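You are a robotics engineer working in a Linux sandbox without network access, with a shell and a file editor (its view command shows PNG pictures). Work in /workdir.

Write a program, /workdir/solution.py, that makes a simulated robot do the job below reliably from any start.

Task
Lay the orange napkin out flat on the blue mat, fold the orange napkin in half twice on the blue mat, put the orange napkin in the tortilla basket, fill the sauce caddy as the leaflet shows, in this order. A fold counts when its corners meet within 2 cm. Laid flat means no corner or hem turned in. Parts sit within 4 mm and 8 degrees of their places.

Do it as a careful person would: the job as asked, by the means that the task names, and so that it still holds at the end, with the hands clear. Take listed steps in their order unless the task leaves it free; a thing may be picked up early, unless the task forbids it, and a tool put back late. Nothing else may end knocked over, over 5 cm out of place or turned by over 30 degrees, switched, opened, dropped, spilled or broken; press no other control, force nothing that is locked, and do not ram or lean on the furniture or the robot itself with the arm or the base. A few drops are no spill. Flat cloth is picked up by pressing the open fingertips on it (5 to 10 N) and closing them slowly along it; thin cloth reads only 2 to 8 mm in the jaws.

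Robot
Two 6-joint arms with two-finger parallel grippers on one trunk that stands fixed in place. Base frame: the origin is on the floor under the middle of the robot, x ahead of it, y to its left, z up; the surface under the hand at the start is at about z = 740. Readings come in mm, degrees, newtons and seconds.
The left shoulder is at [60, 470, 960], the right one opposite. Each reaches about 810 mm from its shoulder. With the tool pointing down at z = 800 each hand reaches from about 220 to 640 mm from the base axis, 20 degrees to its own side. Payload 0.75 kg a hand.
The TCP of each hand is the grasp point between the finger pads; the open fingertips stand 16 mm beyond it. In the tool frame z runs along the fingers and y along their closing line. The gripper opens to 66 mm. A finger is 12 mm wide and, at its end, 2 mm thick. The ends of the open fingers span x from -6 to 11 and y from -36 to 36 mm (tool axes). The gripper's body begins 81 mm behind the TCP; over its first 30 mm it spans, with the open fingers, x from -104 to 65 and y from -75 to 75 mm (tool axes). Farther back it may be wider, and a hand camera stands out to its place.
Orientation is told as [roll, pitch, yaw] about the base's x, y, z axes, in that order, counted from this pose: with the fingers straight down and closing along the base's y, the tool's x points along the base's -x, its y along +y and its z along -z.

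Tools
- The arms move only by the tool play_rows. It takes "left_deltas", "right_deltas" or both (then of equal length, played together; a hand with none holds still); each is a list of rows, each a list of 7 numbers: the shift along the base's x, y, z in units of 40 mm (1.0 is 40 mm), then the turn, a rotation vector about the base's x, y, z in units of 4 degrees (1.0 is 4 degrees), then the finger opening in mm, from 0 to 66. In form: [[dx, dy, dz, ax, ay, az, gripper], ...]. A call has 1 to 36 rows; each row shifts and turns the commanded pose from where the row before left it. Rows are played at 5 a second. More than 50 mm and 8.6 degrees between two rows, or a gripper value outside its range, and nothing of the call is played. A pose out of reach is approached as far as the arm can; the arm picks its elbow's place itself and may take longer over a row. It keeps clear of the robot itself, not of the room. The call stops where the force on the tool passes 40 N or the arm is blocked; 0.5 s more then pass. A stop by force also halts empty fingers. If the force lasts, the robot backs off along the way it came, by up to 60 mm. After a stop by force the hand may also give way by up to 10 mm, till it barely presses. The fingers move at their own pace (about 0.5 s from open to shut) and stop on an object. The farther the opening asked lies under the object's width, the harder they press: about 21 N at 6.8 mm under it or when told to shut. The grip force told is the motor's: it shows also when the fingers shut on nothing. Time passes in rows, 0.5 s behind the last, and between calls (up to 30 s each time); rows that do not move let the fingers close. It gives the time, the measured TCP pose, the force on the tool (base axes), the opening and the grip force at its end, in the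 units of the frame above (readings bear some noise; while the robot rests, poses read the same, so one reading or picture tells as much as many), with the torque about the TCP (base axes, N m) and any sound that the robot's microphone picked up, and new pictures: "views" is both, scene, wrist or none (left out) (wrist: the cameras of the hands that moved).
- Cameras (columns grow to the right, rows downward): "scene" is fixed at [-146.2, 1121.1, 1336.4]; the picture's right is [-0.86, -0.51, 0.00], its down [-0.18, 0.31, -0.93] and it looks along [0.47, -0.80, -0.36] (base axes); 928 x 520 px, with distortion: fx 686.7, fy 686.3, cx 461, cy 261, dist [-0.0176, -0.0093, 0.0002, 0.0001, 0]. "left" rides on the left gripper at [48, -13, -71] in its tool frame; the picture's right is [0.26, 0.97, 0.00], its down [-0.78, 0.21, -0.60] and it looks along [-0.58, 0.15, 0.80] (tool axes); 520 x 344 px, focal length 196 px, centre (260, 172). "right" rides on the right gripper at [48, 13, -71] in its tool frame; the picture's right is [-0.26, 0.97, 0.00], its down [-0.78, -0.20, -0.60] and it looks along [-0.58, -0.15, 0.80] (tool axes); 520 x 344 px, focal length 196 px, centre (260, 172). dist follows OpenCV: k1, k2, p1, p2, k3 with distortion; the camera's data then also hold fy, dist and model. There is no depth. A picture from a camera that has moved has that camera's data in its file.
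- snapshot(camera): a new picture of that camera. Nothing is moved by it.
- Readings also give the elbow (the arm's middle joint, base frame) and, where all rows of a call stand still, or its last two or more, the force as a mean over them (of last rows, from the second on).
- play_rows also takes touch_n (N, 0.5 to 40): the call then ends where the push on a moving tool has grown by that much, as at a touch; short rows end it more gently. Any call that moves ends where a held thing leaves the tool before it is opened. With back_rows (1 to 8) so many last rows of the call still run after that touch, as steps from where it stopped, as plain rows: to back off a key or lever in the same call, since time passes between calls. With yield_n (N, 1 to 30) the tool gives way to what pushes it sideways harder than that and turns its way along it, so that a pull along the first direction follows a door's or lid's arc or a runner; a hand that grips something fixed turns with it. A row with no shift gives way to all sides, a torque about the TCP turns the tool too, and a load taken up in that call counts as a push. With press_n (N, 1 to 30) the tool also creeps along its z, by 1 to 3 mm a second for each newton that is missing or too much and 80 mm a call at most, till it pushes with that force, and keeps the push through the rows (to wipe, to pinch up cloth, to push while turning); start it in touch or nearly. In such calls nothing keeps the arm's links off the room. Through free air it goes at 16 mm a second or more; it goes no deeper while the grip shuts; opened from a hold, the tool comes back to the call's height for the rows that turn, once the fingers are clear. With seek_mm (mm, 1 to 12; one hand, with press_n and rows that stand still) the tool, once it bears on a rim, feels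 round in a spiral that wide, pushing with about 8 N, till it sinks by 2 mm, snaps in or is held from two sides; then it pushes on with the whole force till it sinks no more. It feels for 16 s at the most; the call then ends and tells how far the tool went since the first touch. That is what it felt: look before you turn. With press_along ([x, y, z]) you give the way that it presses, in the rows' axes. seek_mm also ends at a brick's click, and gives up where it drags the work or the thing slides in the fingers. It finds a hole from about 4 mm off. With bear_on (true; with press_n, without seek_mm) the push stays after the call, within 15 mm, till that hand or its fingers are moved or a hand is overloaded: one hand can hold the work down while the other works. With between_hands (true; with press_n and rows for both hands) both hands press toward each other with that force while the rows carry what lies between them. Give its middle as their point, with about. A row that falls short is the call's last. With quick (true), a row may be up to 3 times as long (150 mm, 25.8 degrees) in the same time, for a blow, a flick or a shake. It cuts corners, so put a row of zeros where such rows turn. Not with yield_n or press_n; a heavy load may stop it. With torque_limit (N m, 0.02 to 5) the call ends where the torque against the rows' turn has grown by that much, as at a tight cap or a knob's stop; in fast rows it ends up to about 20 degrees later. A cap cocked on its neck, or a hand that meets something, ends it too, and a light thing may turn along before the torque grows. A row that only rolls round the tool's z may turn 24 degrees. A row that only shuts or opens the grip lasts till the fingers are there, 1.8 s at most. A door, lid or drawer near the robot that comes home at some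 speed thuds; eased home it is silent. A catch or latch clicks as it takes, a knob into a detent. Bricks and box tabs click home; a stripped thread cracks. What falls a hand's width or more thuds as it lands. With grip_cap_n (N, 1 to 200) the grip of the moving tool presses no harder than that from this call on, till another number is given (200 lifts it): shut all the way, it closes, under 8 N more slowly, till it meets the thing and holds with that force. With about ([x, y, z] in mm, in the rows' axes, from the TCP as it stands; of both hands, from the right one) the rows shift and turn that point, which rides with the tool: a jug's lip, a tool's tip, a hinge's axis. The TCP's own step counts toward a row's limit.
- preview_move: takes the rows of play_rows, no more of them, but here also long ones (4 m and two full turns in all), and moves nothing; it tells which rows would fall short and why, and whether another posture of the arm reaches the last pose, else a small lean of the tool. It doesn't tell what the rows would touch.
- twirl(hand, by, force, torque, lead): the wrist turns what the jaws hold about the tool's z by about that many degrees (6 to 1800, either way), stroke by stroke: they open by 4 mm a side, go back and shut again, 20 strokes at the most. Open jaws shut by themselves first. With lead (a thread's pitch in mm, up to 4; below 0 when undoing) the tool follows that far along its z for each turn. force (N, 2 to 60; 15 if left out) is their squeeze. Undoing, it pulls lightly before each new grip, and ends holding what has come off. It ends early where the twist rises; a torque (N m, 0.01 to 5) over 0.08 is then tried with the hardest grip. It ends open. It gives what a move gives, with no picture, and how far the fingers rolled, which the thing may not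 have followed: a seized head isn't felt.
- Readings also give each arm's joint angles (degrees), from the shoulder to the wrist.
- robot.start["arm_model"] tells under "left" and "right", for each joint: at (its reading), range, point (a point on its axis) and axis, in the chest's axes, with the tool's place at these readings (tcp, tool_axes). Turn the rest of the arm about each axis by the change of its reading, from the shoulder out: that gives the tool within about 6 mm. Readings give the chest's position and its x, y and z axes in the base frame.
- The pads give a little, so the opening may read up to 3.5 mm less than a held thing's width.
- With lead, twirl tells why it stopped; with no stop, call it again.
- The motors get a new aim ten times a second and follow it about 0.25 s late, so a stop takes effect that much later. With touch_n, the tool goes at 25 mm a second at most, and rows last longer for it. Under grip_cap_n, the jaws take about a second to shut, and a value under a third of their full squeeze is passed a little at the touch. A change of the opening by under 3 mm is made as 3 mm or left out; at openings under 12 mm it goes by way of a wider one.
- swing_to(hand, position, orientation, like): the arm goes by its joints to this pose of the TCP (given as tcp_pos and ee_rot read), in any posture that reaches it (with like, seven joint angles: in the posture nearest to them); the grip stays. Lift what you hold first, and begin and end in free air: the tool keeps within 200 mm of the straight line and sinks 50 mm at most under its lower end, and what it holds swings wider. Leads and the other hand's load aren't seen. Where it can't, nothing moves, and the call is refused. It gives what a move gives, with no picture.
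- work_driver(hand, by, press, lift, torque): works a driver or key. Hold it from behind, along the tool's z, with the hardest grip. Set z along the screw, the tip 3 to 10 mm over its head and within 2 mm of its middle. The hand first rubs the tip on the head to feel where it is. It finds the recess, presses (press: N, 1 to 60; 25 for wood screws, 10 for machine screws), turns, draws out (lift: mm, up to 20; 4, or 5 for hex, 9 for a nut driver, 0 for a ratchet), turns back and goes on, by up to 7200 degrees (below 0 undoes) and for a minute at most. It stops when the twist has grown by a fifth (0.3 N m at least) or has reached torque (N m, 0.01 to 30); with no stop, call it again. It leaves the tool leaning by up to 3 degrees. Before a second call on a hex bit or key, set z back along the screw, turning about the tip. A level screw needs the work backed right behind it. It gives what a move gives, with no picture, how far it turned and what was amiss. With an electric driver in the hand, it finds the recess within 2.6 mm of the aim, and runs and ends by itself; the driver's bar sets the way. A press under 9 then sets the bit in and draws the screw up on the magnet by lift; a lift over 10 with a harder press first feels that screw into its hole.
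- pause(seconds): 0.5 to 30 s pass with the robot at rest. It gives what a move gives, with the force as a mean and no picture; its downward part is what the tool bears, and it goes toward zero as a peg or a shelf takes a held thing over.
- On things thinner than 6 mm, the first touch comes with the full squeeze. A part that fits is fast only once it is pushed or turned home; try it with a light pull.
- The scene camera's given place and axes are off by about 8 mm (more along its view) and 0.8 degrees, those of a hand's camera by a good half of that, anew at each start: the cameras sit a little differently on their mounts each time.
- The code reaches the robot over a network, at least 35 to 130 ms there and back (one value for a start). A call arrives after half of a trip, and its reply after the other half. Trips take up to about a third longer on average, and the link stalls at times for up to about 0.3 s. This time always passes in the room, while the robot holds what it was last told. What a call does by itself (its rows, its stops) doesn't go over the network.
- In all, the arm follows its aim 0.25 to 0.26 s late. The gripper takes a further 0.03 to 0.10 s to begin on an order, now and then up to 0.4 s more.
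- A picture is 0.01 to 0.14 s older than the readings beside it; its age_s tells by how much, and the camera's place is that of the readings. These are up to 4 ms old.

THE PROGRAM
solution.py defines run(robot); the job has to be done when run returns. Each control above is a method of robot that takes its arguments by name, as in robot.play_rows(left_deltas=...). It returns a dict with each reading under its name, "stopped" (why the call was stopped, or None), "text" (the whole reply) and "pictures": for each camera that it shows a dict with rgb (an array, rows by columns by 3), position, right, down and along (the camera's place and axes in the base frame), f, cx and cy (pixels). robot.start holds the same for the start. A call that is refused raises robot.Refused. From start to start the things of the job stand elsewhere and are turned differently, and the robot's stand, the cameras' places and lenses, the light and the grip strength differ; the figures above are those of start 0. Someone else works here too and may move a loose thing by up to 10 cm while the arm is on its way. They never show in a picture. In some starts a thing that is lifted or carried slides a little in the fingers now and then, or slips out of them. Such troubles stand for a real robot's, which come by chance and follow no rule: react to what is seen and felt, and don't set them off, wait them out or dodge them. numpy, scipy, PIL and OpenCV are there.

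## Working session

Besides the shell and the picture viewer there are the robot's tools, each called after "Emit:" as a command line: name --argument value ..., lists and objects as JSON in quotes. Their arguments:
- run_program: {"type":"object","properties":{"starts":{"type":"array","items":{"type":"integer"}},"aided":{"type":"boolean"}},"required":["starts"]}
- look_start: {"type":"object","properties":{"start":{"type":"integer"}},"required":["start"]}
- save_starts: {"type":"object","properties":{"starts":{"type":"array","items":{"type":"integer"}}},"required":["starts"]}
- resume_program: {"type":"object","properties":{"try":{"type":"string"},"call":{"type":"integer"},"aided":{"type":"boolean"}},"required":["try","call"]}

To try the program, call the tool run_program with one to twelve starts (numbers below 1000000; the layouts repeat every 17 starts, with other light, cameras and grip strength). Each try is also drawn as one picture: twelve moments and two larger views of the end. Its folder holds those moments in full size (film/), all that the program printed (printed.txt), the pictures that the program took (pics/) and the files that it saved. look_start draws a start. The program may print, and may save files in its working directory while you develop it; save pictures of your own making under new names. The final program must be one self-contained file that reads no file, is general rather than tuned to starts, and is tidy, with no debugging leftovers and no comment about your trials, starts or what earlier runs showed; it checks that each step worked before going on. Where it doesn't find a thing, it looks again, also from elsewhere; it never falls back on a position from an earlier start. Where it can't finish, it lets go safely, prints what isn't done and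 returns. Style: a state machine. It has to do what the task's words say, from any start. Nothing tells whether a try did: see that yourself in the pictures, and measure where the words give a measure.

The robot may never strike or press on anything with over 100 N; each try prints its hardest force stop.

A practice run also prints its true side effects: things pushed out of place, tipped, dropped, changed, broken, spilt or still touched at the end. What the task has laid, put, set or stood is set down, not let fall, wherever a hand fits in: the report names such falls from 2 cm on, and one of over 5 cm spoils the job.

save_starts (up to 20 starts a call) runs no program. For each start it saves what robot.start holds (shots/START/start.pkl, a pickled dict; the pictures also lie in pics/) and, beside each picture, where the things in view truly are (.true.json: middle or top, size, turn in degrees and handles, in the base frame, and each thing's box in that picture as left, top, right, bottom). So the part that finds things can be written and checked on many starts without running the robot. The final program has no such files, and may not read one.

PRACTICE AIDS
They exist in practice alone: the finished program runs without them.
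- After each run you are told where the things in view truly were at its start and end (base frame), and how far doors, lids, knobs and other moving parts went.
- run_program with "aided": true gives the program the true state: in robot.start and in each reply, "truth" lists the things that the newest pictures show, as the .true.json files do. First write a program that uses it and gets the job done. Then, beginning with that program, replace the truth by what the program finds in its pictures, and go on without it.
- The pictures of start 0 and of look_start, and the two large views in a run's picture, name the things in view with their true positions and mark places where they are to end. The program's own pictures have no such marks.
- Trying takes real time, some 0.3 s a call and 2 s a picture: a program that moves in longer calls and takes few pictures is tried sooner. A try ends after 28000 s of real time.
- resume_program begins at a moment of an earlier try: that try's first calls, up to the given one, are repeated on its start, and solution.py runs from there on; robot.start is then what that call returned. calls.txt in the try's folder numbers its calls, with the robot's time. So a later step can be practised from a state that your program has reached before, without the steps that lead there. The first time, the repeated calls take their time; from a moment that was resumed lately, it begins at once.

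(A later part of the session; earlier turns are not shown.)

```bash
cd /workdir; wc -l src/*.py; cat src/a_core.py
```

```text
   322 src/a_core.py
   146 src/b_calib.py
   180 src/c_rig.py
    87 src/d_room.py
   208 src/e_sheet.py
   189 src/f_cloth.py
   347 src/g_napkin.py
   293 src/h_things.py
   274 src/i_caddy.py
   189 src/m_job.py
    78 src/z_dev.py
  2313 total
"""Spread and fold the napkin, lay it in the basket, then fill the sauce caddy.

Lengths are in mm and angles in degrees. All poses are true poses in the base
frame: each arm first calibrates itself on the mat and on its own fingers.
"""
import functools
import itertools
import re

import cv2
import numpy as np
from scipy.ndimage import gaussian_filter, gaussian_filter1d, map_coordinates, maximum_filter1d, median_filter
from scipy.optimize import least_squares

HANDS = ("left", "right")
UP = np.array([0.0, 0.0, 1.0])
TABLE_Z = 740.0
MAT_Z = 742.0
MAT_HALF = np.array([190.0, 200.0])
OPEN = 66.0
TIP = np.array([3.5, 0.0, 16.0])    # middle between the fingertips, tool frame
WRIST_REACH = 592.0                 # from the shoulder to the wrist, with a margin
HAND_LENGTH = 200.0                 # from the wrist to the TCP
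LEAST_RISE = 12.5                   # of the upper arm over the level
LINK_LENGTH = 305.0                 # upper arm and forearm

# Balls (x, y, z in the tool frame, radius) that cover the hand's body and one shut finger.
BODY = np.array([[x, y, -96, 15] for x in np.linspace(-91, 52, 7) for y in np.linspace(-62, 62, 6)]
                + [[48, 0, -75, 22], [0, 0, -135, 45], [0, 0, -168, 42]])
FINGER = np.array([[3, 2, 11, 5], [3, 4, -3, 8], [3, 7, -20, 12], [3, 11, -42, 18], [0, 16, -66, 22]])

# Outline of the two open fingers in the left camera's view (tool frame):
# inner edge, tip, outer edge. The right camera sees its mirror image.
FINGERS = np.array([
    [[-14.6, -35.3, -46.7], [-1.4, -32.9, 16.1], [9.0, -32.9, 16.1], [21.2, -50.8, -36.7]],
    [[-14.8, 33.1, -46.7], [-1.4, 32.9, 16.0], [8.8, 32.9, 16.1], [18.0, 43.6, -22.0]]])


class Trouble(Exception):
    """The job cannot go on."""


# ---------------------------------------------------------------- geometry

def unit(v):
    return np.asarray(v, float) / (np.linalg.norm(v) + 1e-9)


def norm(v):
    return np.linalg.norm(v, axis=-1)


def wrap(angle, period=360.0):
    return (angle + period / 2) % period - period / 2


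def bearing(v):
    return np.degrees(np.arctan2(v[1], v[0]))


def along(angle):
    return np.array([np.cos(np.radians(angle)), np.sin(np.radians(angle))])


def across(v):
    """The plane vector turned by a quarter turn to the left."""
    return np.array([-v[1], v[0]])


def at(xy, z):
    return np.array([xy[0], xy[1], z], float)


def turn(rotvec):
    return cv2.Rodrigues(np.radians(np.asarray(rotvec, float)))[0]


def turn_of(matrix):
    return np.degrees(cv2.Rodrigues(np.asarray(matrix, float))[0].ravel())


def turn2(angle):
    return turn([0, 0, angle])[:2, :2]


def tool(heading, tilt=0.0, roll=0.0):
    """Tool axes: the camera looks towards `heading`, the fingers lean that way by `tilt`."""
    return turn([0, 0, heading]) @ turn([0, -tilt, 0]) @ turn([roll, 0, 0]) @ np.diag([-1.0, 1, -1])


def sample(image, pixels):
    return map_coordinates(image, [pixels[..., 1], pixels[..., 0]], order=1, mode="nearest")


class View:
    """A picture with the pose of its camera."""

    def __init__(self, picture, axes, position):
        self.rgb, self.axes, self.position = picture["rgb"], axes, position
        self.focal = picture["f"]
        self.centre = np.array([picture["cx"], picture["cy"]]) - 0.5
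        self.fingers = []

    def free(self):
        """The part of the picture that the fingers do not hide."""
        free = np.ones(self.rgb.shape[:2], np.uint8)
        for root, inner, outer, back in self.fingers:
            outline = [inner + 6 * (root - inner), inner, outer, outer + 9 * (back - outer)]
            cv2.fillPoly(free, [np.int32(outline)], 0)
        return cv2.erode(free, np.ones((7, 7)))

    def project(self, points):
        local = (np.asarray(points) - self.position) @ self.axes
        return local[..., :2] / np.maximum(local[..., 2:], 1.0) * self.focal + self.centre

    def rays(self, pixels):
        flat = (np.asarray(pixels, float) - self.centre) / self.focal
        return np.concatenate([flat, np.ones(flat.shape[:-1] + (1,))], -1) @ self.axes.T

    def on_plane(self, pixels, z):
        rays = self.rays(pixels)
        depth = (z - self.position[2]) / np.minimum(rays[..., 2:], -0.02)
        return self.position[:2] + depth * rays[..., :2]

    def shows(self, pixels, margin=0):
        size = np.array(self.rgb.shape[1::-1])
        return np.all((pixels >= margin) & (pixels <= size - 1 - margin), axis=-1)

    def sees(self, pixels):
        return self.shows(pixels, 1) & (sample(self.free, pixels) > 0)


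# ---------------------------------------------------------------- one arm

class Arm:
    """Kinematics of one arm, and the errors that lie between its readings and the truth."""

    JOINTS = [0, 1, 3, 4, 5, 6]
    # Spread of: six joint offsets, base shift, camera turn and camera shift on the hand.
    SPREAD = np.array([1.3, 0.6, 0.6, 3, 2, 3] + [5.0] * 3 + [0.45] * 3 + [4.5] * 3)
    # How far friction holds each joint back, and how far it sags under the wrist and the tool.
    PLAY = np.array([0.28, -0.12, 0.4, 0.07, 0.07, 0.29])
    SAG = np.array([[0, 0.49, 1.14, 0, 0, 0], [0, 1.0, -0.28, 1.95, 1.39, 0]])

    def __init__(self, side, start):
        model = start["arm_model"][side]
        chest = np.array(start["chest position"])
        self.side = side
        self.sign = 1 if side == "left" else -1
        self.zero = np.array(model["at"])[self.JOINTS]
        self.limits = np.array(model["range"])[self.JOINTS]
        self.joint_axes = [unit(a) for a in np.array(model["axis"])[self.JOINTS]]
        self.joint_points = np.array(model["point"])[self.JOINTS] + chest
        self.shoulder = self.joint_points[1]
        u, _, v = np.linalg.svd(np.array(model["tool_axes"]).T)
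        self.zero_pose = u @ v, np.array(model["tcp"]) + chest
        self.roll_sign = np.sign(self.joint_axes[5] @ self.zero_pose[0][:, 2])
        self.errors = np.zeros(15)
        self.grip = OPEN
        self.note(start)
        self.ways = np.zeros(6)                 # the way that each joint last turned
        self.lead = self.needed_lead(self.joints)    # from the tool to its command

    def note(self, reply):
        roll, pitch, yaw = reply[self.side + "_ee_rot"]
        self.read_axes = tool(yaw, -pitch, roll)
        self.read_tcp = np.array(reply[self.side + "_tcp_pos"])
        self.joints = np.array(reply[self.side + "_joint angles"])[self.JOINTS]
        self.width = reply[self.side + "_gripper_width"]
        self.force = np.array(reply[self.side + "_force"])

    def forward(self, joints):
        """Tool axes, TCP and Jacobian."""
        rot, shift, axes, points = np.eye(3), np.zeros(3), [], []
        for axis, point, angle in zip(self.joint_axes, self.joint_points, joints - self.zero):
            axes.append(rot @ axis)
            points.append(rot @ point + shift)
            step = turn(axes[-1] * angle)
            rot, shift = step @ rot, step @ (shift - points[-1]) + points[-1]
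        tcp = rot @ self.zero_pose[1] + shift
        jacobian = np.vstack([np.transpose(axes), np.radians(np.cross(axes, tcp - points).T)])
        return rot @ self.zero_pose[0], tcp, jacobian

    def solve(self, axes, tcp, joints):
        """Joint angles for a pose, going on from the given ones."""
        for _ in range(25):
            now_axes, now_tcp, jacobian = self.forward(joints)
            miss = np.r_[turn_of(axes @ now_axes.T), tcp - now_tcp]
            if norm(miss) < 0.05:
                break
            joints = joints + self.joint_step(jacobian, miss)
            joints[2] = max(joints[2], 12)
        return joints

    @staticmethod
    def joint_step(jacobian, motion):
        step = np.linalg.solve(jacobian.T @ jacobian + 0.003 * np.eye(6), jacobian.T @ motion)
        return step * min(1.0, 20 / (np.abs(step).max() + 1e-9))

    def needed_lead(self, joints):
        """The turn and shift by which the command must lead the tool against sag and friction."""
        axes, _, jacobian = self.forward(joints)
        hand = np.radians(np.cross(jacobian[:3].T, HAND_LENGTH * axes[:, 2])[:, 2])
        levers = np.array([jacobian[5] - hand, jacobian[5]]) / 10
        play = self.PLAY + [0, abs(levers[0, 1]), 0, 0, 0, 0]
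        return jacobian @ ((self.SAG * levers).sum(0) + self.ways * play)

    def leading(self, rows, press):
        """The rows to command so that the soft arm follows the given ones."""
        joints, led = self.joints, []
        strain = (self.lead - self.needed_lead(joints)) * bool(press)
        for row in rows:
            motion = np.r_[4 * np.array(row[3:6]), 40 * np.array(row[:3])]
            step = self.joint_step(self.forward(joints)[2], motion)
            joints = joints + step
            joints[2] = max(joints[2], 12)
            self.ways = np.clip(self.ways + 14 * step * (np.abs(step) > 0.02), -1, 1)
            self.lead[:3] = turn(motion[:3]) @ self.lead[:3]
            extra = self.needed_lead(joints) + strain - self.lead
            for share in (1, 0.5, 0.25, 0):
                whole = motion + share * extra
                if norm(whole[:3]) < 8.55 and norm(whole[3:]) < 49.8:
                    break
            self.lead = self.lead + share * extra
            led.append([*whole[3:] / 40, *whole[:3] / 4, row[6]])
        return np.array(led)

    def follow(self, reply, rows, press):
        """Take in the reply to these rows; a press leaves the command behind and below the tool."""
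        axes, tcp = self.read_axes, self.read_tcp
        self.note(reply)
        self.grip = float(rows[-1][6])
        if "now the measured one" in reply["text"]:
            self.lead = np.zeros(6)
        elif press:
            asked = np.sum(rows, 0)
            self.lead[:3] += 4 * asked[3:6] - turn_of(self.read_axes @ axes.T)
            self.lead[3:5] += 40 * asked[:2] - (self.read_tcp - tcp)[:2]
            reach = norm((self.read_tcp - self.shoulder)[:2]) / 1000
            self.lead[5] = self.needed_lead(self.joints)[5] - 4.5 * reach ** 2 * (press + 1.5)
        else:
            self.lead = self.needed_lead(self.joints)

    def correction(self, joints, errors):
        """The rigid motion that takes the hand as it is read to the hand as it is."""
        read_axes, read_tcp, _ = self.forward(joints)
        axes, tcp, _ = self.forward(joints + errors[:6])
        rot = axes @ read_axes.T
        return rot, tcp + errors[6:9] - rot @ read_tcp

    def pose(self):
        """True tool axes and the true place of the fingertips."""
        rot, shift = self.correction(self.joints, self.errors)
        axes = rot @ self.read_axes
        return axes, rot @ self.read_tcp + shift + axes @ TIP

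    def reading_for(self, axes, tip, joints):
        """The axes, TCP and joint angles that are read when the fingertips truly stand so."""
        offsets = self.errors[:6]
        joints = self.solve(axes, tip - axes @ TIP - self.errors[6:9], joints + offsets) - offsets
        joints[5] = np.clip(wrap(joints[5]), -166, 166)
        return self.forward(joints)[:2] + (joints,)

    def overreach(self, axes, tip):
        """By about how much the wrist lies too far or too low for the arm; at most 0 if in reach."""
        span = tip - axes @ TIP - HAND_LENGTH * axes[:, 2] - self.shoulder
        length = norm(span)
        rise = np.arcsin(span[2] / length) + np.arccos(min(length / (2 * LINK_LENGTH), 1))
        return max(length - WRIST_REACH, 3 * (LEAST_RISE - np.degrees(rise)))

    def outward(self, point):
        return bearing(np.asarray(point)[:2] - self.shoulder[:2])

    def leaned(self, tip, axes, least=0.0):
        """These tool axes, leaning away from the shoulder as far as it takes to reach the point."""
        sideways = at(-across(along(self.outward(tip))), 0)
        best = np.inf, axes
        for lean in np.arange(least, 70, 1.5):
            leaning = turn(lean * sideways) @ axes
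            beyond = self.overreach(leaning, tip)
            if beyond <= 0:
                return leaning
            best = min(best, (beyond + lean / 20, leaning), key=lambda entry: entry[0])
        return best[1]

    def balls(self, axes, tip, opening=OPEN):
        """Centres and radii of balls that cover the hand and the forearm."""
        hand = np.vstack([BODY, FINGER + [0, opening / 2, 0, 0],
                          FINGER * [1, -1, 1, 1] - [0, opening / 2, 0, 0]])
        tcp = tip - axes @ TIP
        wrist = tcp - HAND_LENGTH * axes[:, 2]
        span = wrist - self.shoulder
        rise = np.sqrt(max(LINK_LENGTH ** 2 - span @ span / 4, 0))
        elbow = wrist - span / 2 + rise * unit(np.cross(np.cross(span, UP), span))
        forearm = np.linspace(wrist, elbow, 8)
        return np.vstack([tcp + hand[:, :3] @ axes.T, forearm]), np.r_[hand[:, 3], [40.0] * 8]

    def raw(self, picture):
        """A picture of this hand's camera together with the arm's readings."""
        return dict(picture, joints=self.joints, tool=self.read_axes, tcp=self.read_tcp,
                    width=self.width)

    def mounted(self, raw, errors):
        """The view in the tool frame."""
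        axes = raw["tool"].T @ np.column_stack([raw["right"], raw["down"], raw["along"]])
        position = raw["tool"].T @ (raw["position"] - raw["tcp"])
        return View(raw, turn(errors[9:12]) @ axes, position + errors[12:15])

    def view(self, raw, errors=None):
        """The view in the base frame."""
        errors = self.errors if errors is None else errors
        local = self.mounted(raw, errors)
        rot, shift = self.correction(raw["joints"], errors)
        position = rot @ (raw["tcp"] + raw["tool"] @ local.position) + shift
        view = View(raw, rot @ raw["tool"] @ local.axes, position)
        view.fingers = local.project(self.fingers(raw["width"]))
        return view

    def fingers(self, opening=OPEN):
        inward = np.array([[[0, 1, 0]], [[0, -1, 0]]]) * (OPEN - opening) / 2
        return (FINGERS + inward) * [1, self.sign, 1]
```

```bash
cd /workdir; cat src/c_rig.py src/d_room.py
```

```text
# ---------------------------------------------------------------- both arms

def pose(tip=None, axes=None, grip=None, pace=45.0):
    """A waypoint of the fingertips; what is left out stays. `pace` is in mm a row."""
    return tip, axes, grip, pace


def apart(first, second):
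    """The least distance between two sets of balls."""
    return (norm(first[0][:, None] - second[0]) - first[1][:, None] - second[1]).min()


def in_step(ways):
    """The hands' ways as lists of equal length."""
    ways = {side: way if isinstance(way, list) else [way] for side, way in ways.items()}
    count = max(map(len, ways.values()))
    return {side: way + [pose()] * (count - len(way)) for side, way in ways.items()}


class Leg:
    """A straight move between two readings; the wrist rolls the way that its range allows."""

    def __init__(self, arm, here, there, grip, pace):
        self.start, self.shift, self.grip = here[0], there[1] - here[1], grip
        self.roll = np.array([0, 0, arm.roll_sign * (there[2][5] - here[2][5])])
        self.swing = turn_of(there[0] @ turn(-self.roll) @ here[0].T)
        turning = max(norm(turn_of(self.axes(u + 0.01) @ self.axes(u).T)) for u in (0, 0.5, 1))
        self.rows = max(norm(self.shift) / pace, 100 * turning / 8.4, 1)

    def axes(self, share):
        return turn(self.swing * share) @ self.start @ turn(self.roll * share)

    def played(self, shares):
        return [[*self.shift * (b - a) / 40, *turn_of(self.axes(b) @ self.axes(a).T) / 4, self.grip]
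                for a, b in zip(shares, shares[1:])]


class Rig:
    """Moves the arms to true poses and takes pictures."""

    def __init__(self, robot):
        self.robot = robot
        self.arms = {side: Arm(side, robot.start) for side in HANDS}
        self.reply = robot.start
        self.stopped = None
        self.patience = 3

    def tip(self, side):
        return self.arms[side].pose()[1]

    def axes(self, side):
        return self.arms[side].pose()[0]

    def play(self, rows, **options):
        """Play rows in as many calls as they need; gives the number of a row that fell short."""
        total, press = len(next(iter(rows.values()))), options.get("press_n")
        for first in range(0, total, 36):
            parts = {side: np.array(r[first:first + 36], float) for side, r in rows.items()}
            led = {side + "_deltas": self.arms[side].leading(part, press).tolist()
                   for side, part in parts.items()}
            self.reply = self.robot.play_rows(**led, **options)
            self.stopped = self.reply["stopped"]
            for side, arm in self.arms.items():
                if side in parts:
                    arm.follow(self.reply, parts[side], press)
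                else:
                    arm.note(self.reply)
            short = re.search(r"out of reach.*?row (\d+)", self.reply["text"])
            if self.stopped or short:
                return first + int(short.group(1)) if short and not self.stopped else None
        return None

    def move(self, ways, rest=0, **options):
        """Go through each hand's waypoints, the hands keeping step; true unless stopped."""
        ways = in_step(ways)
        count = len(next(iter(ways.values())))
        legs = {side: self.legs(self.arms[side], way) for side, way in ways.items()}
        rows, ends = {side: [] for side in ways}, []
        for number in range(count):
            steps = int(np.ceil(max(legs[side][number].rows for side in ways)))
            shares = np.linspace(0, 1, steps + 1)
            if number == count - 1 and max(norm(legs[s][number].shift) for s in ways) > 13 * steps:
                shares = np.insert(shares, -1, 1 - 0.32 / steps)
            for side in ways:
                rows[side] += legs[side][number].played(shares)
            ends.append(len(rows[side]))
        for side in ways:
            rows[side] += [[0] * 6 + [rows[side][-1][6]]] * rest
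        short = self.play(rows, **options)
        # A row that falls short ends its call: go on from there, but not for ever.
        if short and short < ends[-1] and self.patience > 0:
            self.patience -= 1
            done = np.searchsorted(ends, short, side="right")
            self.move({side: way[done:] for side, way in ways.items()}, rest, **options)
            self.patience += 1
        return not self.stopped

    @staticmethod
    def legs(arm, way):
        (axes, tip), grip = arm.pose(), arm.grip
        here, legs = (arm.read_axes, arm.read_tcp, arm.joints), []
        for new_tip, new_axes, new_grip, pace in way:
            grip = grip if new_grip is None else new_grip
            there = here
            if new_tip is not None or new_axes is not None:
                tip = tip if new_tip is None else np.asarray(new_tip, float)
                axes = axes if new_axes is None else new_axes
                there = arm.reading_for(arm.leaned(tip, axes), tip, here[2])
            legs.append(Leg(arm, here, there, grip, pace))
            here = there
        return legs

    def settle(self, goals, within=2.0, tries=2):
        """Take up what the soft joints left of a move; goals are (tip, axes) for each hand."""
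        for _ in range(tries):
            off = {s: pose(*goal, pace=6) for s, goal in goals.items()
                   if norm(goal[0] - self.tip(s)) > within}
            if not off:
                break
            self.move(off)

    def picture(self, side):
        """A new picture of a hand's camera, with the readings."""
        return self.arms[side].raw(self.robot.snapshot(camera=side)["pictures"][side])

    def view(self, side):
        return self.arms[side].view(self.picture(side))

    def closest(self, *turns):
        """How close the arms come to each other over these moves."""
        poses, least = {side: arm.pose() for side, arm in self.arms.items()}, np.inf
        for ways in map(in_step, turns):
            for stops in zip(*ways.values()):
                goals = dict(poses)
                for side, (tip, axes, _, _) in zip(ways, stops):
                    tip = poses[side][1] if tip is None else np.asarray(tip)
                    goals[side] = self.arms[side].leaned(tip, poses[side][0] if axes is None else axes), tip
                for share in np.linspace(0.2, 1, 5):
                    least = min(least, apart(*(self.arms[side].balls(
                        turn(share * turn_of(goals[side][0] @ axes.T)) @ axes,
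                        tip + share * (goals[side][1] - tip)) for side, (axes, tip) in poses.items())))
                poses = goals
        return least

    def travel(self, ways, **options):
        """Move through free air: both hands at once, or in turn if they would come too close."""
        plans = [[ways]]
        if len(ways) == 2:
            plans += [[{side: ways[side]} for side in order] for order in (HANDS, HANDS[::-1])]
        turns = max(plans, key=lambda plan: min(self.closest(*plan) + 8 * (len(plan) == 1), 40))
        return all([self.move(ways, **options) for ways in turns])

    def look(self, ways):
        """Move, come to rest and give the views of the hands that moved."""
        self.travel(ways, rest=2)
        return [self.view(side) for side in ways]


# Left-hand poses (x, y, z, heading, tilt) for the calibration; the right hand mirrors them.
SURVEY = {
    "left": [(330, 150, 960, -45, -10), (400, 140, 890, -92, 0), (400, 110, 880, -52, 28),
             (290, 150, 830, -48, 10), (300, 110, 1030, -5, -15), (520, 200, 960, -100, 5)],
    "right": [(330, -200, 960, 45, -10), (400, -200, 900, 92, 0), (400, -170, 900, 52, 28),
              (300, -170, 900, 40, 5), (300, -150, 1030, 5, -15), (540, -420, 980, 110, 15)]}


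def survey(rig, lift=0.0):
    """Photograph the mat from several postures and calibrate the arms; gives the mat's place."""
    raws = {side: [] for side in HANDS}
    for stops in zip(*(SURVEY[side] for side in HANDS)):
        rig.move({side: pose([x, y, z + lift], tool(heading, tilt), OPEN)
                  for side, (x, y, z, heading, tilt) in zip(HANDS, stops)}, rest=2)
        for side in HANDS:
            raws[side].append(rig.picture(side))
    for arm in rig.arms.values():
        arm.errors = np.zeros(15)
    mat, miss = calibrate(rig.arms, raws)
    return mat if miss < 1.0 else None


# ---------------------------------------------------------------- keeping clear

LEAFLET_WIDTH, LEAFLET_TOP, LEAFLET_SLOPE = 440.0, 1010.0, 0.33


class Room:
    """What stands round the mat, and hand poses that keep clear of it."""

    def __init__(self, arms, mat):
        self.arms, self.mat = arms, mat
        self.leaflet = mat[:2] + [MAT_HALF[0] + 5, -LEAFLET_WIDTH / 2], along(90)
        self.posts = {}    # for each thing, rows of x, y, radius and top that cover it

    def gap(self, balls, but=None):
        """The least distance from these balls to the things on the table and to the leaflet."""
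        centres, radii = balls
        end, direction = self.leaflet
        beside, before = ((centres[:, :2] - end) @ np.c_[direction, across(direction)]).T
        height = centres[:, 2]
        gaps = np.max([0.95 * (before + LEAFLET_SLOPE * (height - TABLE_Z)), height - LEAFLET_TOP,
                       -beside - 20, beside - LEAFLET_WIDTH], 0)
        posts = np.vstack([rows for name, rows in self.posts.items() if name != but] + [np.zeros((1, 4))])
        beside = np.maximum(norm(centres[:, None, :2] - posts[:, :2]) - posts[:, 2], 0)
        above = np.maximum(height[:, None] - posts[:, 3], 0)
        return (np.minimum(gaps, np.hypot(beside, above).min(1)) - radii).min()

    def astride(self, side, point, tilt, opening, name):
        """The best (cost, heading) for tilted fingers on both sides of an upright thing."""
        arm, best = self.arms[side], (np.inf, 0.0)
        outward = arm.outward(point)
        for heading in outward + np.arange(-140, 141, 10.0):
            axes = tool(heading, tilt)
            tip = point + 12 * axes[:, 2]
            if max(arm.overreach(axes, tip), arm.overreach(axes, tip + 45 * UP)) < -4:
                balls = arm.balls(axes, tip, opening)
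                gap = self.gap(balls, but=name)
                bend = np.degrees(np.arccos(unit(balls[0][-8] - balls[0][-1]) @ axes[:, 2]))
                cost = (max(20 - gap, 0) / 6) ** 2 + ((heading - outward) / 70) ** 2
                cost += (max(35 - bend, 0) / 10) ** 2 + (max(bend - 105, 0) / 5) ** 2
                best = min(best, (cost if gap > -2 else np.inf, heading))
        return best

    def stances(self, side, tip, heading, opening, strict=25.0, cant=np.eye(3)):
        """Poses with level fingertips at that point, best first: (cost, heading, axes, balls)."""
        arm, found = self.arms[side], []
        outward = arm.outward(tip)
        turns = np.arange(-100, 101, 10.0)
        for own in heading + 180 * np.round((outward - heading) / 180) + turns:
            for tilt in np.arange(-24, 43, 6.0) if abs(own - outward) <= 100 else ():
                axes = cant @ tool(own, tilt)
                if arm.overreach(axes, tip) <= 0:
                    balls = arm.balls(axes, tip, opening)
                    gap = self.gap(balls)
                    if gap > 8:
                        cost = (wrap(own - heading, 180) / strict) ** 2 + (tilt / 30) ** 2
                        cost += ((own - outward) / 150) ** 2 + (max(25 - gap, 0) / 12) ** 2
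                        found.append((cost, own, axes, balls))
        return sorted(found, key=lambda stance: stance[0])

    def together(self, choices):
        """The cheapest stances of one or two hands that leave room between them, or None."""
        if len(choices) == 1:
            return next(({side: found[0]} for side, found in choices.items() if found), None)
        pairs = sorted(itertools.product(choices["left"][:60], choices["right"][:60]),
                       key=lambda pair: pair[0][0] + pair[1][0])
        return next((dict(zip(HANDS, pair)) for pair in pairs[:1500]
                     if apart(pair[0][3], pair[1][3]) > 25), None)

    def carrying(self, tips, headings):
        """Tool axes for shut hands at these points, near the given headings and well clear."""
        best = -np.inf, None
        for share, lean in itertools.product((1, 0.6, 0.3, 0), (0, 12, 24, 36, -12)):
            axes, balls = {}, []
            for side, tip in tips.items():
                arm = self.arms[side]
                outward = arm.outward(tip)
                heading = outward + share * np.clip(wrap(headings[side] - outward), -115, 115)
                axes[side] = arm.leaned(tip, tool(heading), lean)
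                balls.append(arm.balls(axes[side], tip, 30))
            gap = min([self.gap(b) for b in balls] + [apart(*balls) - 15] * (len(balls) - 1)
                      if len(balls) > 1 else [self.gap(balls[0])])
            if gap > 12:
                return axes
            best = max(best, (gap, axes), key=lambda entry: entry[0])
        return best[1]
```

```bash
cd /workdir; cat src/f_cloth.py
```

```text
# ---------------------------------------------------------------- handling cloth

CREEP = 3.0          # a hand slides so far outward as it starts to press
DROP_HEIGHT = 26.0   # a pinched hem that is let go from this height unrolls and falls flat
HELD = 0.4           # the least opening that tells of cloth in the jaws


class Grab:
    """Where and how a hand pinches cloth; `inward` leads from there into the cloth."""

    def __init__(self, point, inward, opening, heading=None, strict=35.0):
        self.point, self.inward, self.opening, self.strict = np.asarray(point), inward, opening, strict
        self.heading = bearing(inward) if heading is None else heading
        self.cant, self.by_edge, self.still = np.eye(3), False, False

    @classmethod
    def at_edge(cls, edge, inward, reach, still=True, roll=4.0):
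        """One finger beside the cloth pushes its edge up against the other, `reach` inside it.

        The outer finger is rolled lower; with `still`, the inner one does not drag the cloth.
        """
        opening = reach + 11
        grab = cls(edge + (reach - opening / 2) * inward, inward, opening, bearing(inward) + 90, 8.0)
        grab.cant, grab.by_edge, grab.still = turn(roll * at(-across(inward), 0)), True, still
        return grab

    def widen(self):
        self.point, self.opening = self.point + 4 * self.inward, min(self.opening + 12, OPEN)

    def closing(self, shares, follow=True):
        """Rows that close the fingers by these shares of their opening, in an unbroken motion."""
        way = self.inward * self.opening / 80 * (self.still and follow)
        rows = np.array([[*way * (before - share), 0, 0, 0, 0, self.opening * share]
                         for before, share in zip([shares[0], *shares], shares)])
        rows[:, 0] += 0.004 * (-1) ** np.arange(len(rows))
        return rows


class Hands:
    """Pinching, carrying and laying down cloth with one hand or both."""

    def __init__(self, rig, room):
        self.rig, self.room = rig, room
        self.headings = {}    # of the hands that hold cloth

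    def tips(self):
        return {side: self.rig.tip(side) for side in self.headings}

    def survey(self):
        """Both hands rise over the mat; gives their views."""
        x, y = self.room.mat[:2]
        return self.rig.look({
            side: [self.raised(side), pose([x - 85, y + 30 + 150 * arm.sign, 1035], tool(-100 * arm.sign), OPEN)]
            for side, arm in self.rig.arms.items()})

    def look_at(self, spot, back=150.0):
        """The view of the nearer hand from so far short of a spot on the table."""
        side = "left" if spot[1] > self.room.mat[1] else "right"
        arm, ways = self.rig.arms[side], {s: self.parked(s) for s in HANDS}
        heading, back = arm.outward(spot), min(back, norm(spot - arm.shoulder[:2]) - 270)
        tilt = bearing([330, back + 48]) - 18
        ways[side][1] = pose(at(spot - back * along(heading), 985), tool(heading, tilt), OPEN)
        self.rig.travel(ways, rest=2)
        return self.rig.view(side)

    def raised(self, side, z=890.0):
        """A waypoint straight over the hand."""
        tip = self.rig.tip(side)
        return pose() if tip[2] > z - 15 else pose(at(tip, z))

    def parked(self, side):
        """The way of an idle hand to where it hinders nothing."""
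        sign = self.rig.arms[side].sign
        return [self.raised(side), pose([340, 330 * sign, 1010], tool(-65 * sign, 5), OPEN)]

    def withdraw(self):
        self.rig.travel({side: self.parked(side) for side in HANDS})

    def approach(self, goals, grips):
        """Bring hands to just over their (tip, axes) goals, an idle one out of the way."""
        ways = {side: self.parked(side) for side in HANDS}
        for side, (tip, axes) in goals.items():
            ways[side] = [self.raised(side), pose(at(tip, 885), axes, grips[side]),
                          pose(tip + 45 * UP, axes), pose(tip + 18 * UP, pace=20)]
        self.rig.travel(ways)

    def plan(self, grabs):
        """Stances for {hand: Grab}, or None if there are none."""
        return self.room.together({
            side: self.room.stances(side, at(grab.point, MAT_Z), grab.heading, grab.opening, grab.strict,
                                    grab.cant)
            for side, grab in grabs.items()})

    def pinch(self, grabs, stances):
        """Press the open fingertips on the cloth and close them; a hand that gets none tries again."""
        rig = self.rig

        def goal(side):
            outward = along(rig.arms[side].outward(grabs[side].point))
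            return at(grabs[side].point - CREEP * outward, MAT_Z), stances[side][2]

        self.approach({side: goal(side) for side in grabs}, {side: grabs[side].opening for side in grabs})
        empty = list(grabs)
        for attempt in range(2):
            if attempt:
                for side in empty:
                    grabs[side].widen()
                rig.move({side: [pose(at(rig.tip(side), MAT_Z + 20), pace=12),
                                 pose(goal(side)[0] + 20 * UP, grip=grabs[side].opening), pose()] for side in empty})
            rig.move({side: pose(goal(side)[0] + 5 * UP, goal(side)[1], pace=7) for side in empty})
            self.squeeze({side: grabs[side] for side in empty})
            note('pinch', **{s[0]: (round(rig.arms[s].width, 1), round(grabs[s].opening), 'SE'[1 - grabs[s].still] if grabs[s].by_edge else 'N') for s in empty}, _tips={s: rig.tip(s) for s in empty})  # dev
            empty = [side for side in empty if rig.arms[side].width <= HELD]
            if not empty:
                break
        self.headings = {side: stances[side][1] for side in grabs}
        return not empty

    def squeeze(self, grabs):
        """Close the fingers slowly while they press, and go on pressing until they bite."""
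        rig, shares = self.rig, [1] * 6 + list(np.linspace(1, 0, 7)) + [0, 0]
        for attempt in range(5):
            rig.play({side: grab.closing(shares, not attempt) for side, grab in grabs.items()},
                     press_n=7, press_along=[0, 0, -1])
            if min(rig.reply[side + "_finger_force"] for side in grabs) > 14:
                break
            widest = max(rig.arms[side].width / grab.opening for side, grab in grabs.items())
            shares = list(np.arange(min(widest, 1), 0.25, -0.2)) + [0, 0, 0]

    def holding(self):
        return all(self.rig.arms[side].width > HELD for side in self.headings)

    def forget_empty(self):
        """Hands that have lost the cloth move out of the way."""
        for side in list(self.headings):
            if self.rig.arms[side].width <= HELD:
                del self.headings[side]
                self.rig.move({side: self.parked(side)})

    def carry(self, path, **options):
        """Take the held cloth through ({hand: point}, pace) waypoints; true if it is still held."""
        ways = {side: [] for side in self.headings}
        for tips, pace in path:
            axes = self.room.carrying(tips, self.headings)
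            for side in ways:
                ways[side].append(pose(tips[side], axes[side], pace=pace))
        return self.rig.move(ways, **options) and self.holding()

    def shake(self, step, times=2):
        swings = [0.5] + [-1, 1] * times
        swings[-1] = 0.5
        rows = [[*np.multiply(step, swing) / 40, 0, 0, 0, 0] for swing in swings] + [[0] * 7] * 2
        self.rig.play({side: rows for side in self.headings}, quick=True)

    def release(self, opening=60.0):
        """Open where the hands are, then draw them up."""
        if self.headings:
            self.rig.move({side: [pose(grip=opening), pose(), pose(), pose(), pose(tip + 45 * UP, pace=15)]
                           for side, tip in self.tips().items()})
        self.headings = {}

    def set_down(self, height=16.0, opening=50.0):
        """Lower what is held to that height and let go of it."""
        if self.headings:
            self.rig.move({side: pose(at(tip, MAT_Z + height), pace=20) for side, tip in self.tips().items()})
            self.release(opening)

    def nudge(self, jobs):
        """Press shut fingers lightly on the top layer and draw it along; jobs are {hand: (point, shift)}."""
        rig = self.rig
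        stances = self.plan({side: Grab(point, across(unit(shift)), 0, strict=90)
                             for side, (point, shift) in jobs.items()})
        if stances is None:
            return
        goals = {side: (at(point, MAT_Z), stances[side][2]) for side, (point, _) in jobs.items()}
        self.approach(goals, dict.fromkeys(jobs, 0))
        rig.move({side: pose(tip + 8 * UP, axes, pace=7) for side, (tip, axes) in goals.items()})
        press = dict(press_n=2.5, press_along=[0, 0, -1])
        rig.play({side: [[0.004 * (-1) ** row, 0, 0, 0, 0, 0, 0] for row in range(5)] for side in jobs}, **press)
        ends = {side: rig.tip(side)[:2] + shift for side, (_, shift) in jobs.items()}
        for _ in range(4):
            rests = {side: end - rig.tip(side)[:2] for side, end in ends.items()}
            if max(map(norm, rests.values())) < 1.5:
                break
            rig.play({side: [[*rest / 160, 0, 0, 0, 0, 0]] * 4 for side, rest in rests.items()}, **press)
        rig.move({side: pose(rig.tip(side) + 45 * UP, pace=15) for side in jobs})
        note('nudged', **{s[0]: np.round(jobs[s][1]).tolist() for s in jobs})  # dev
```

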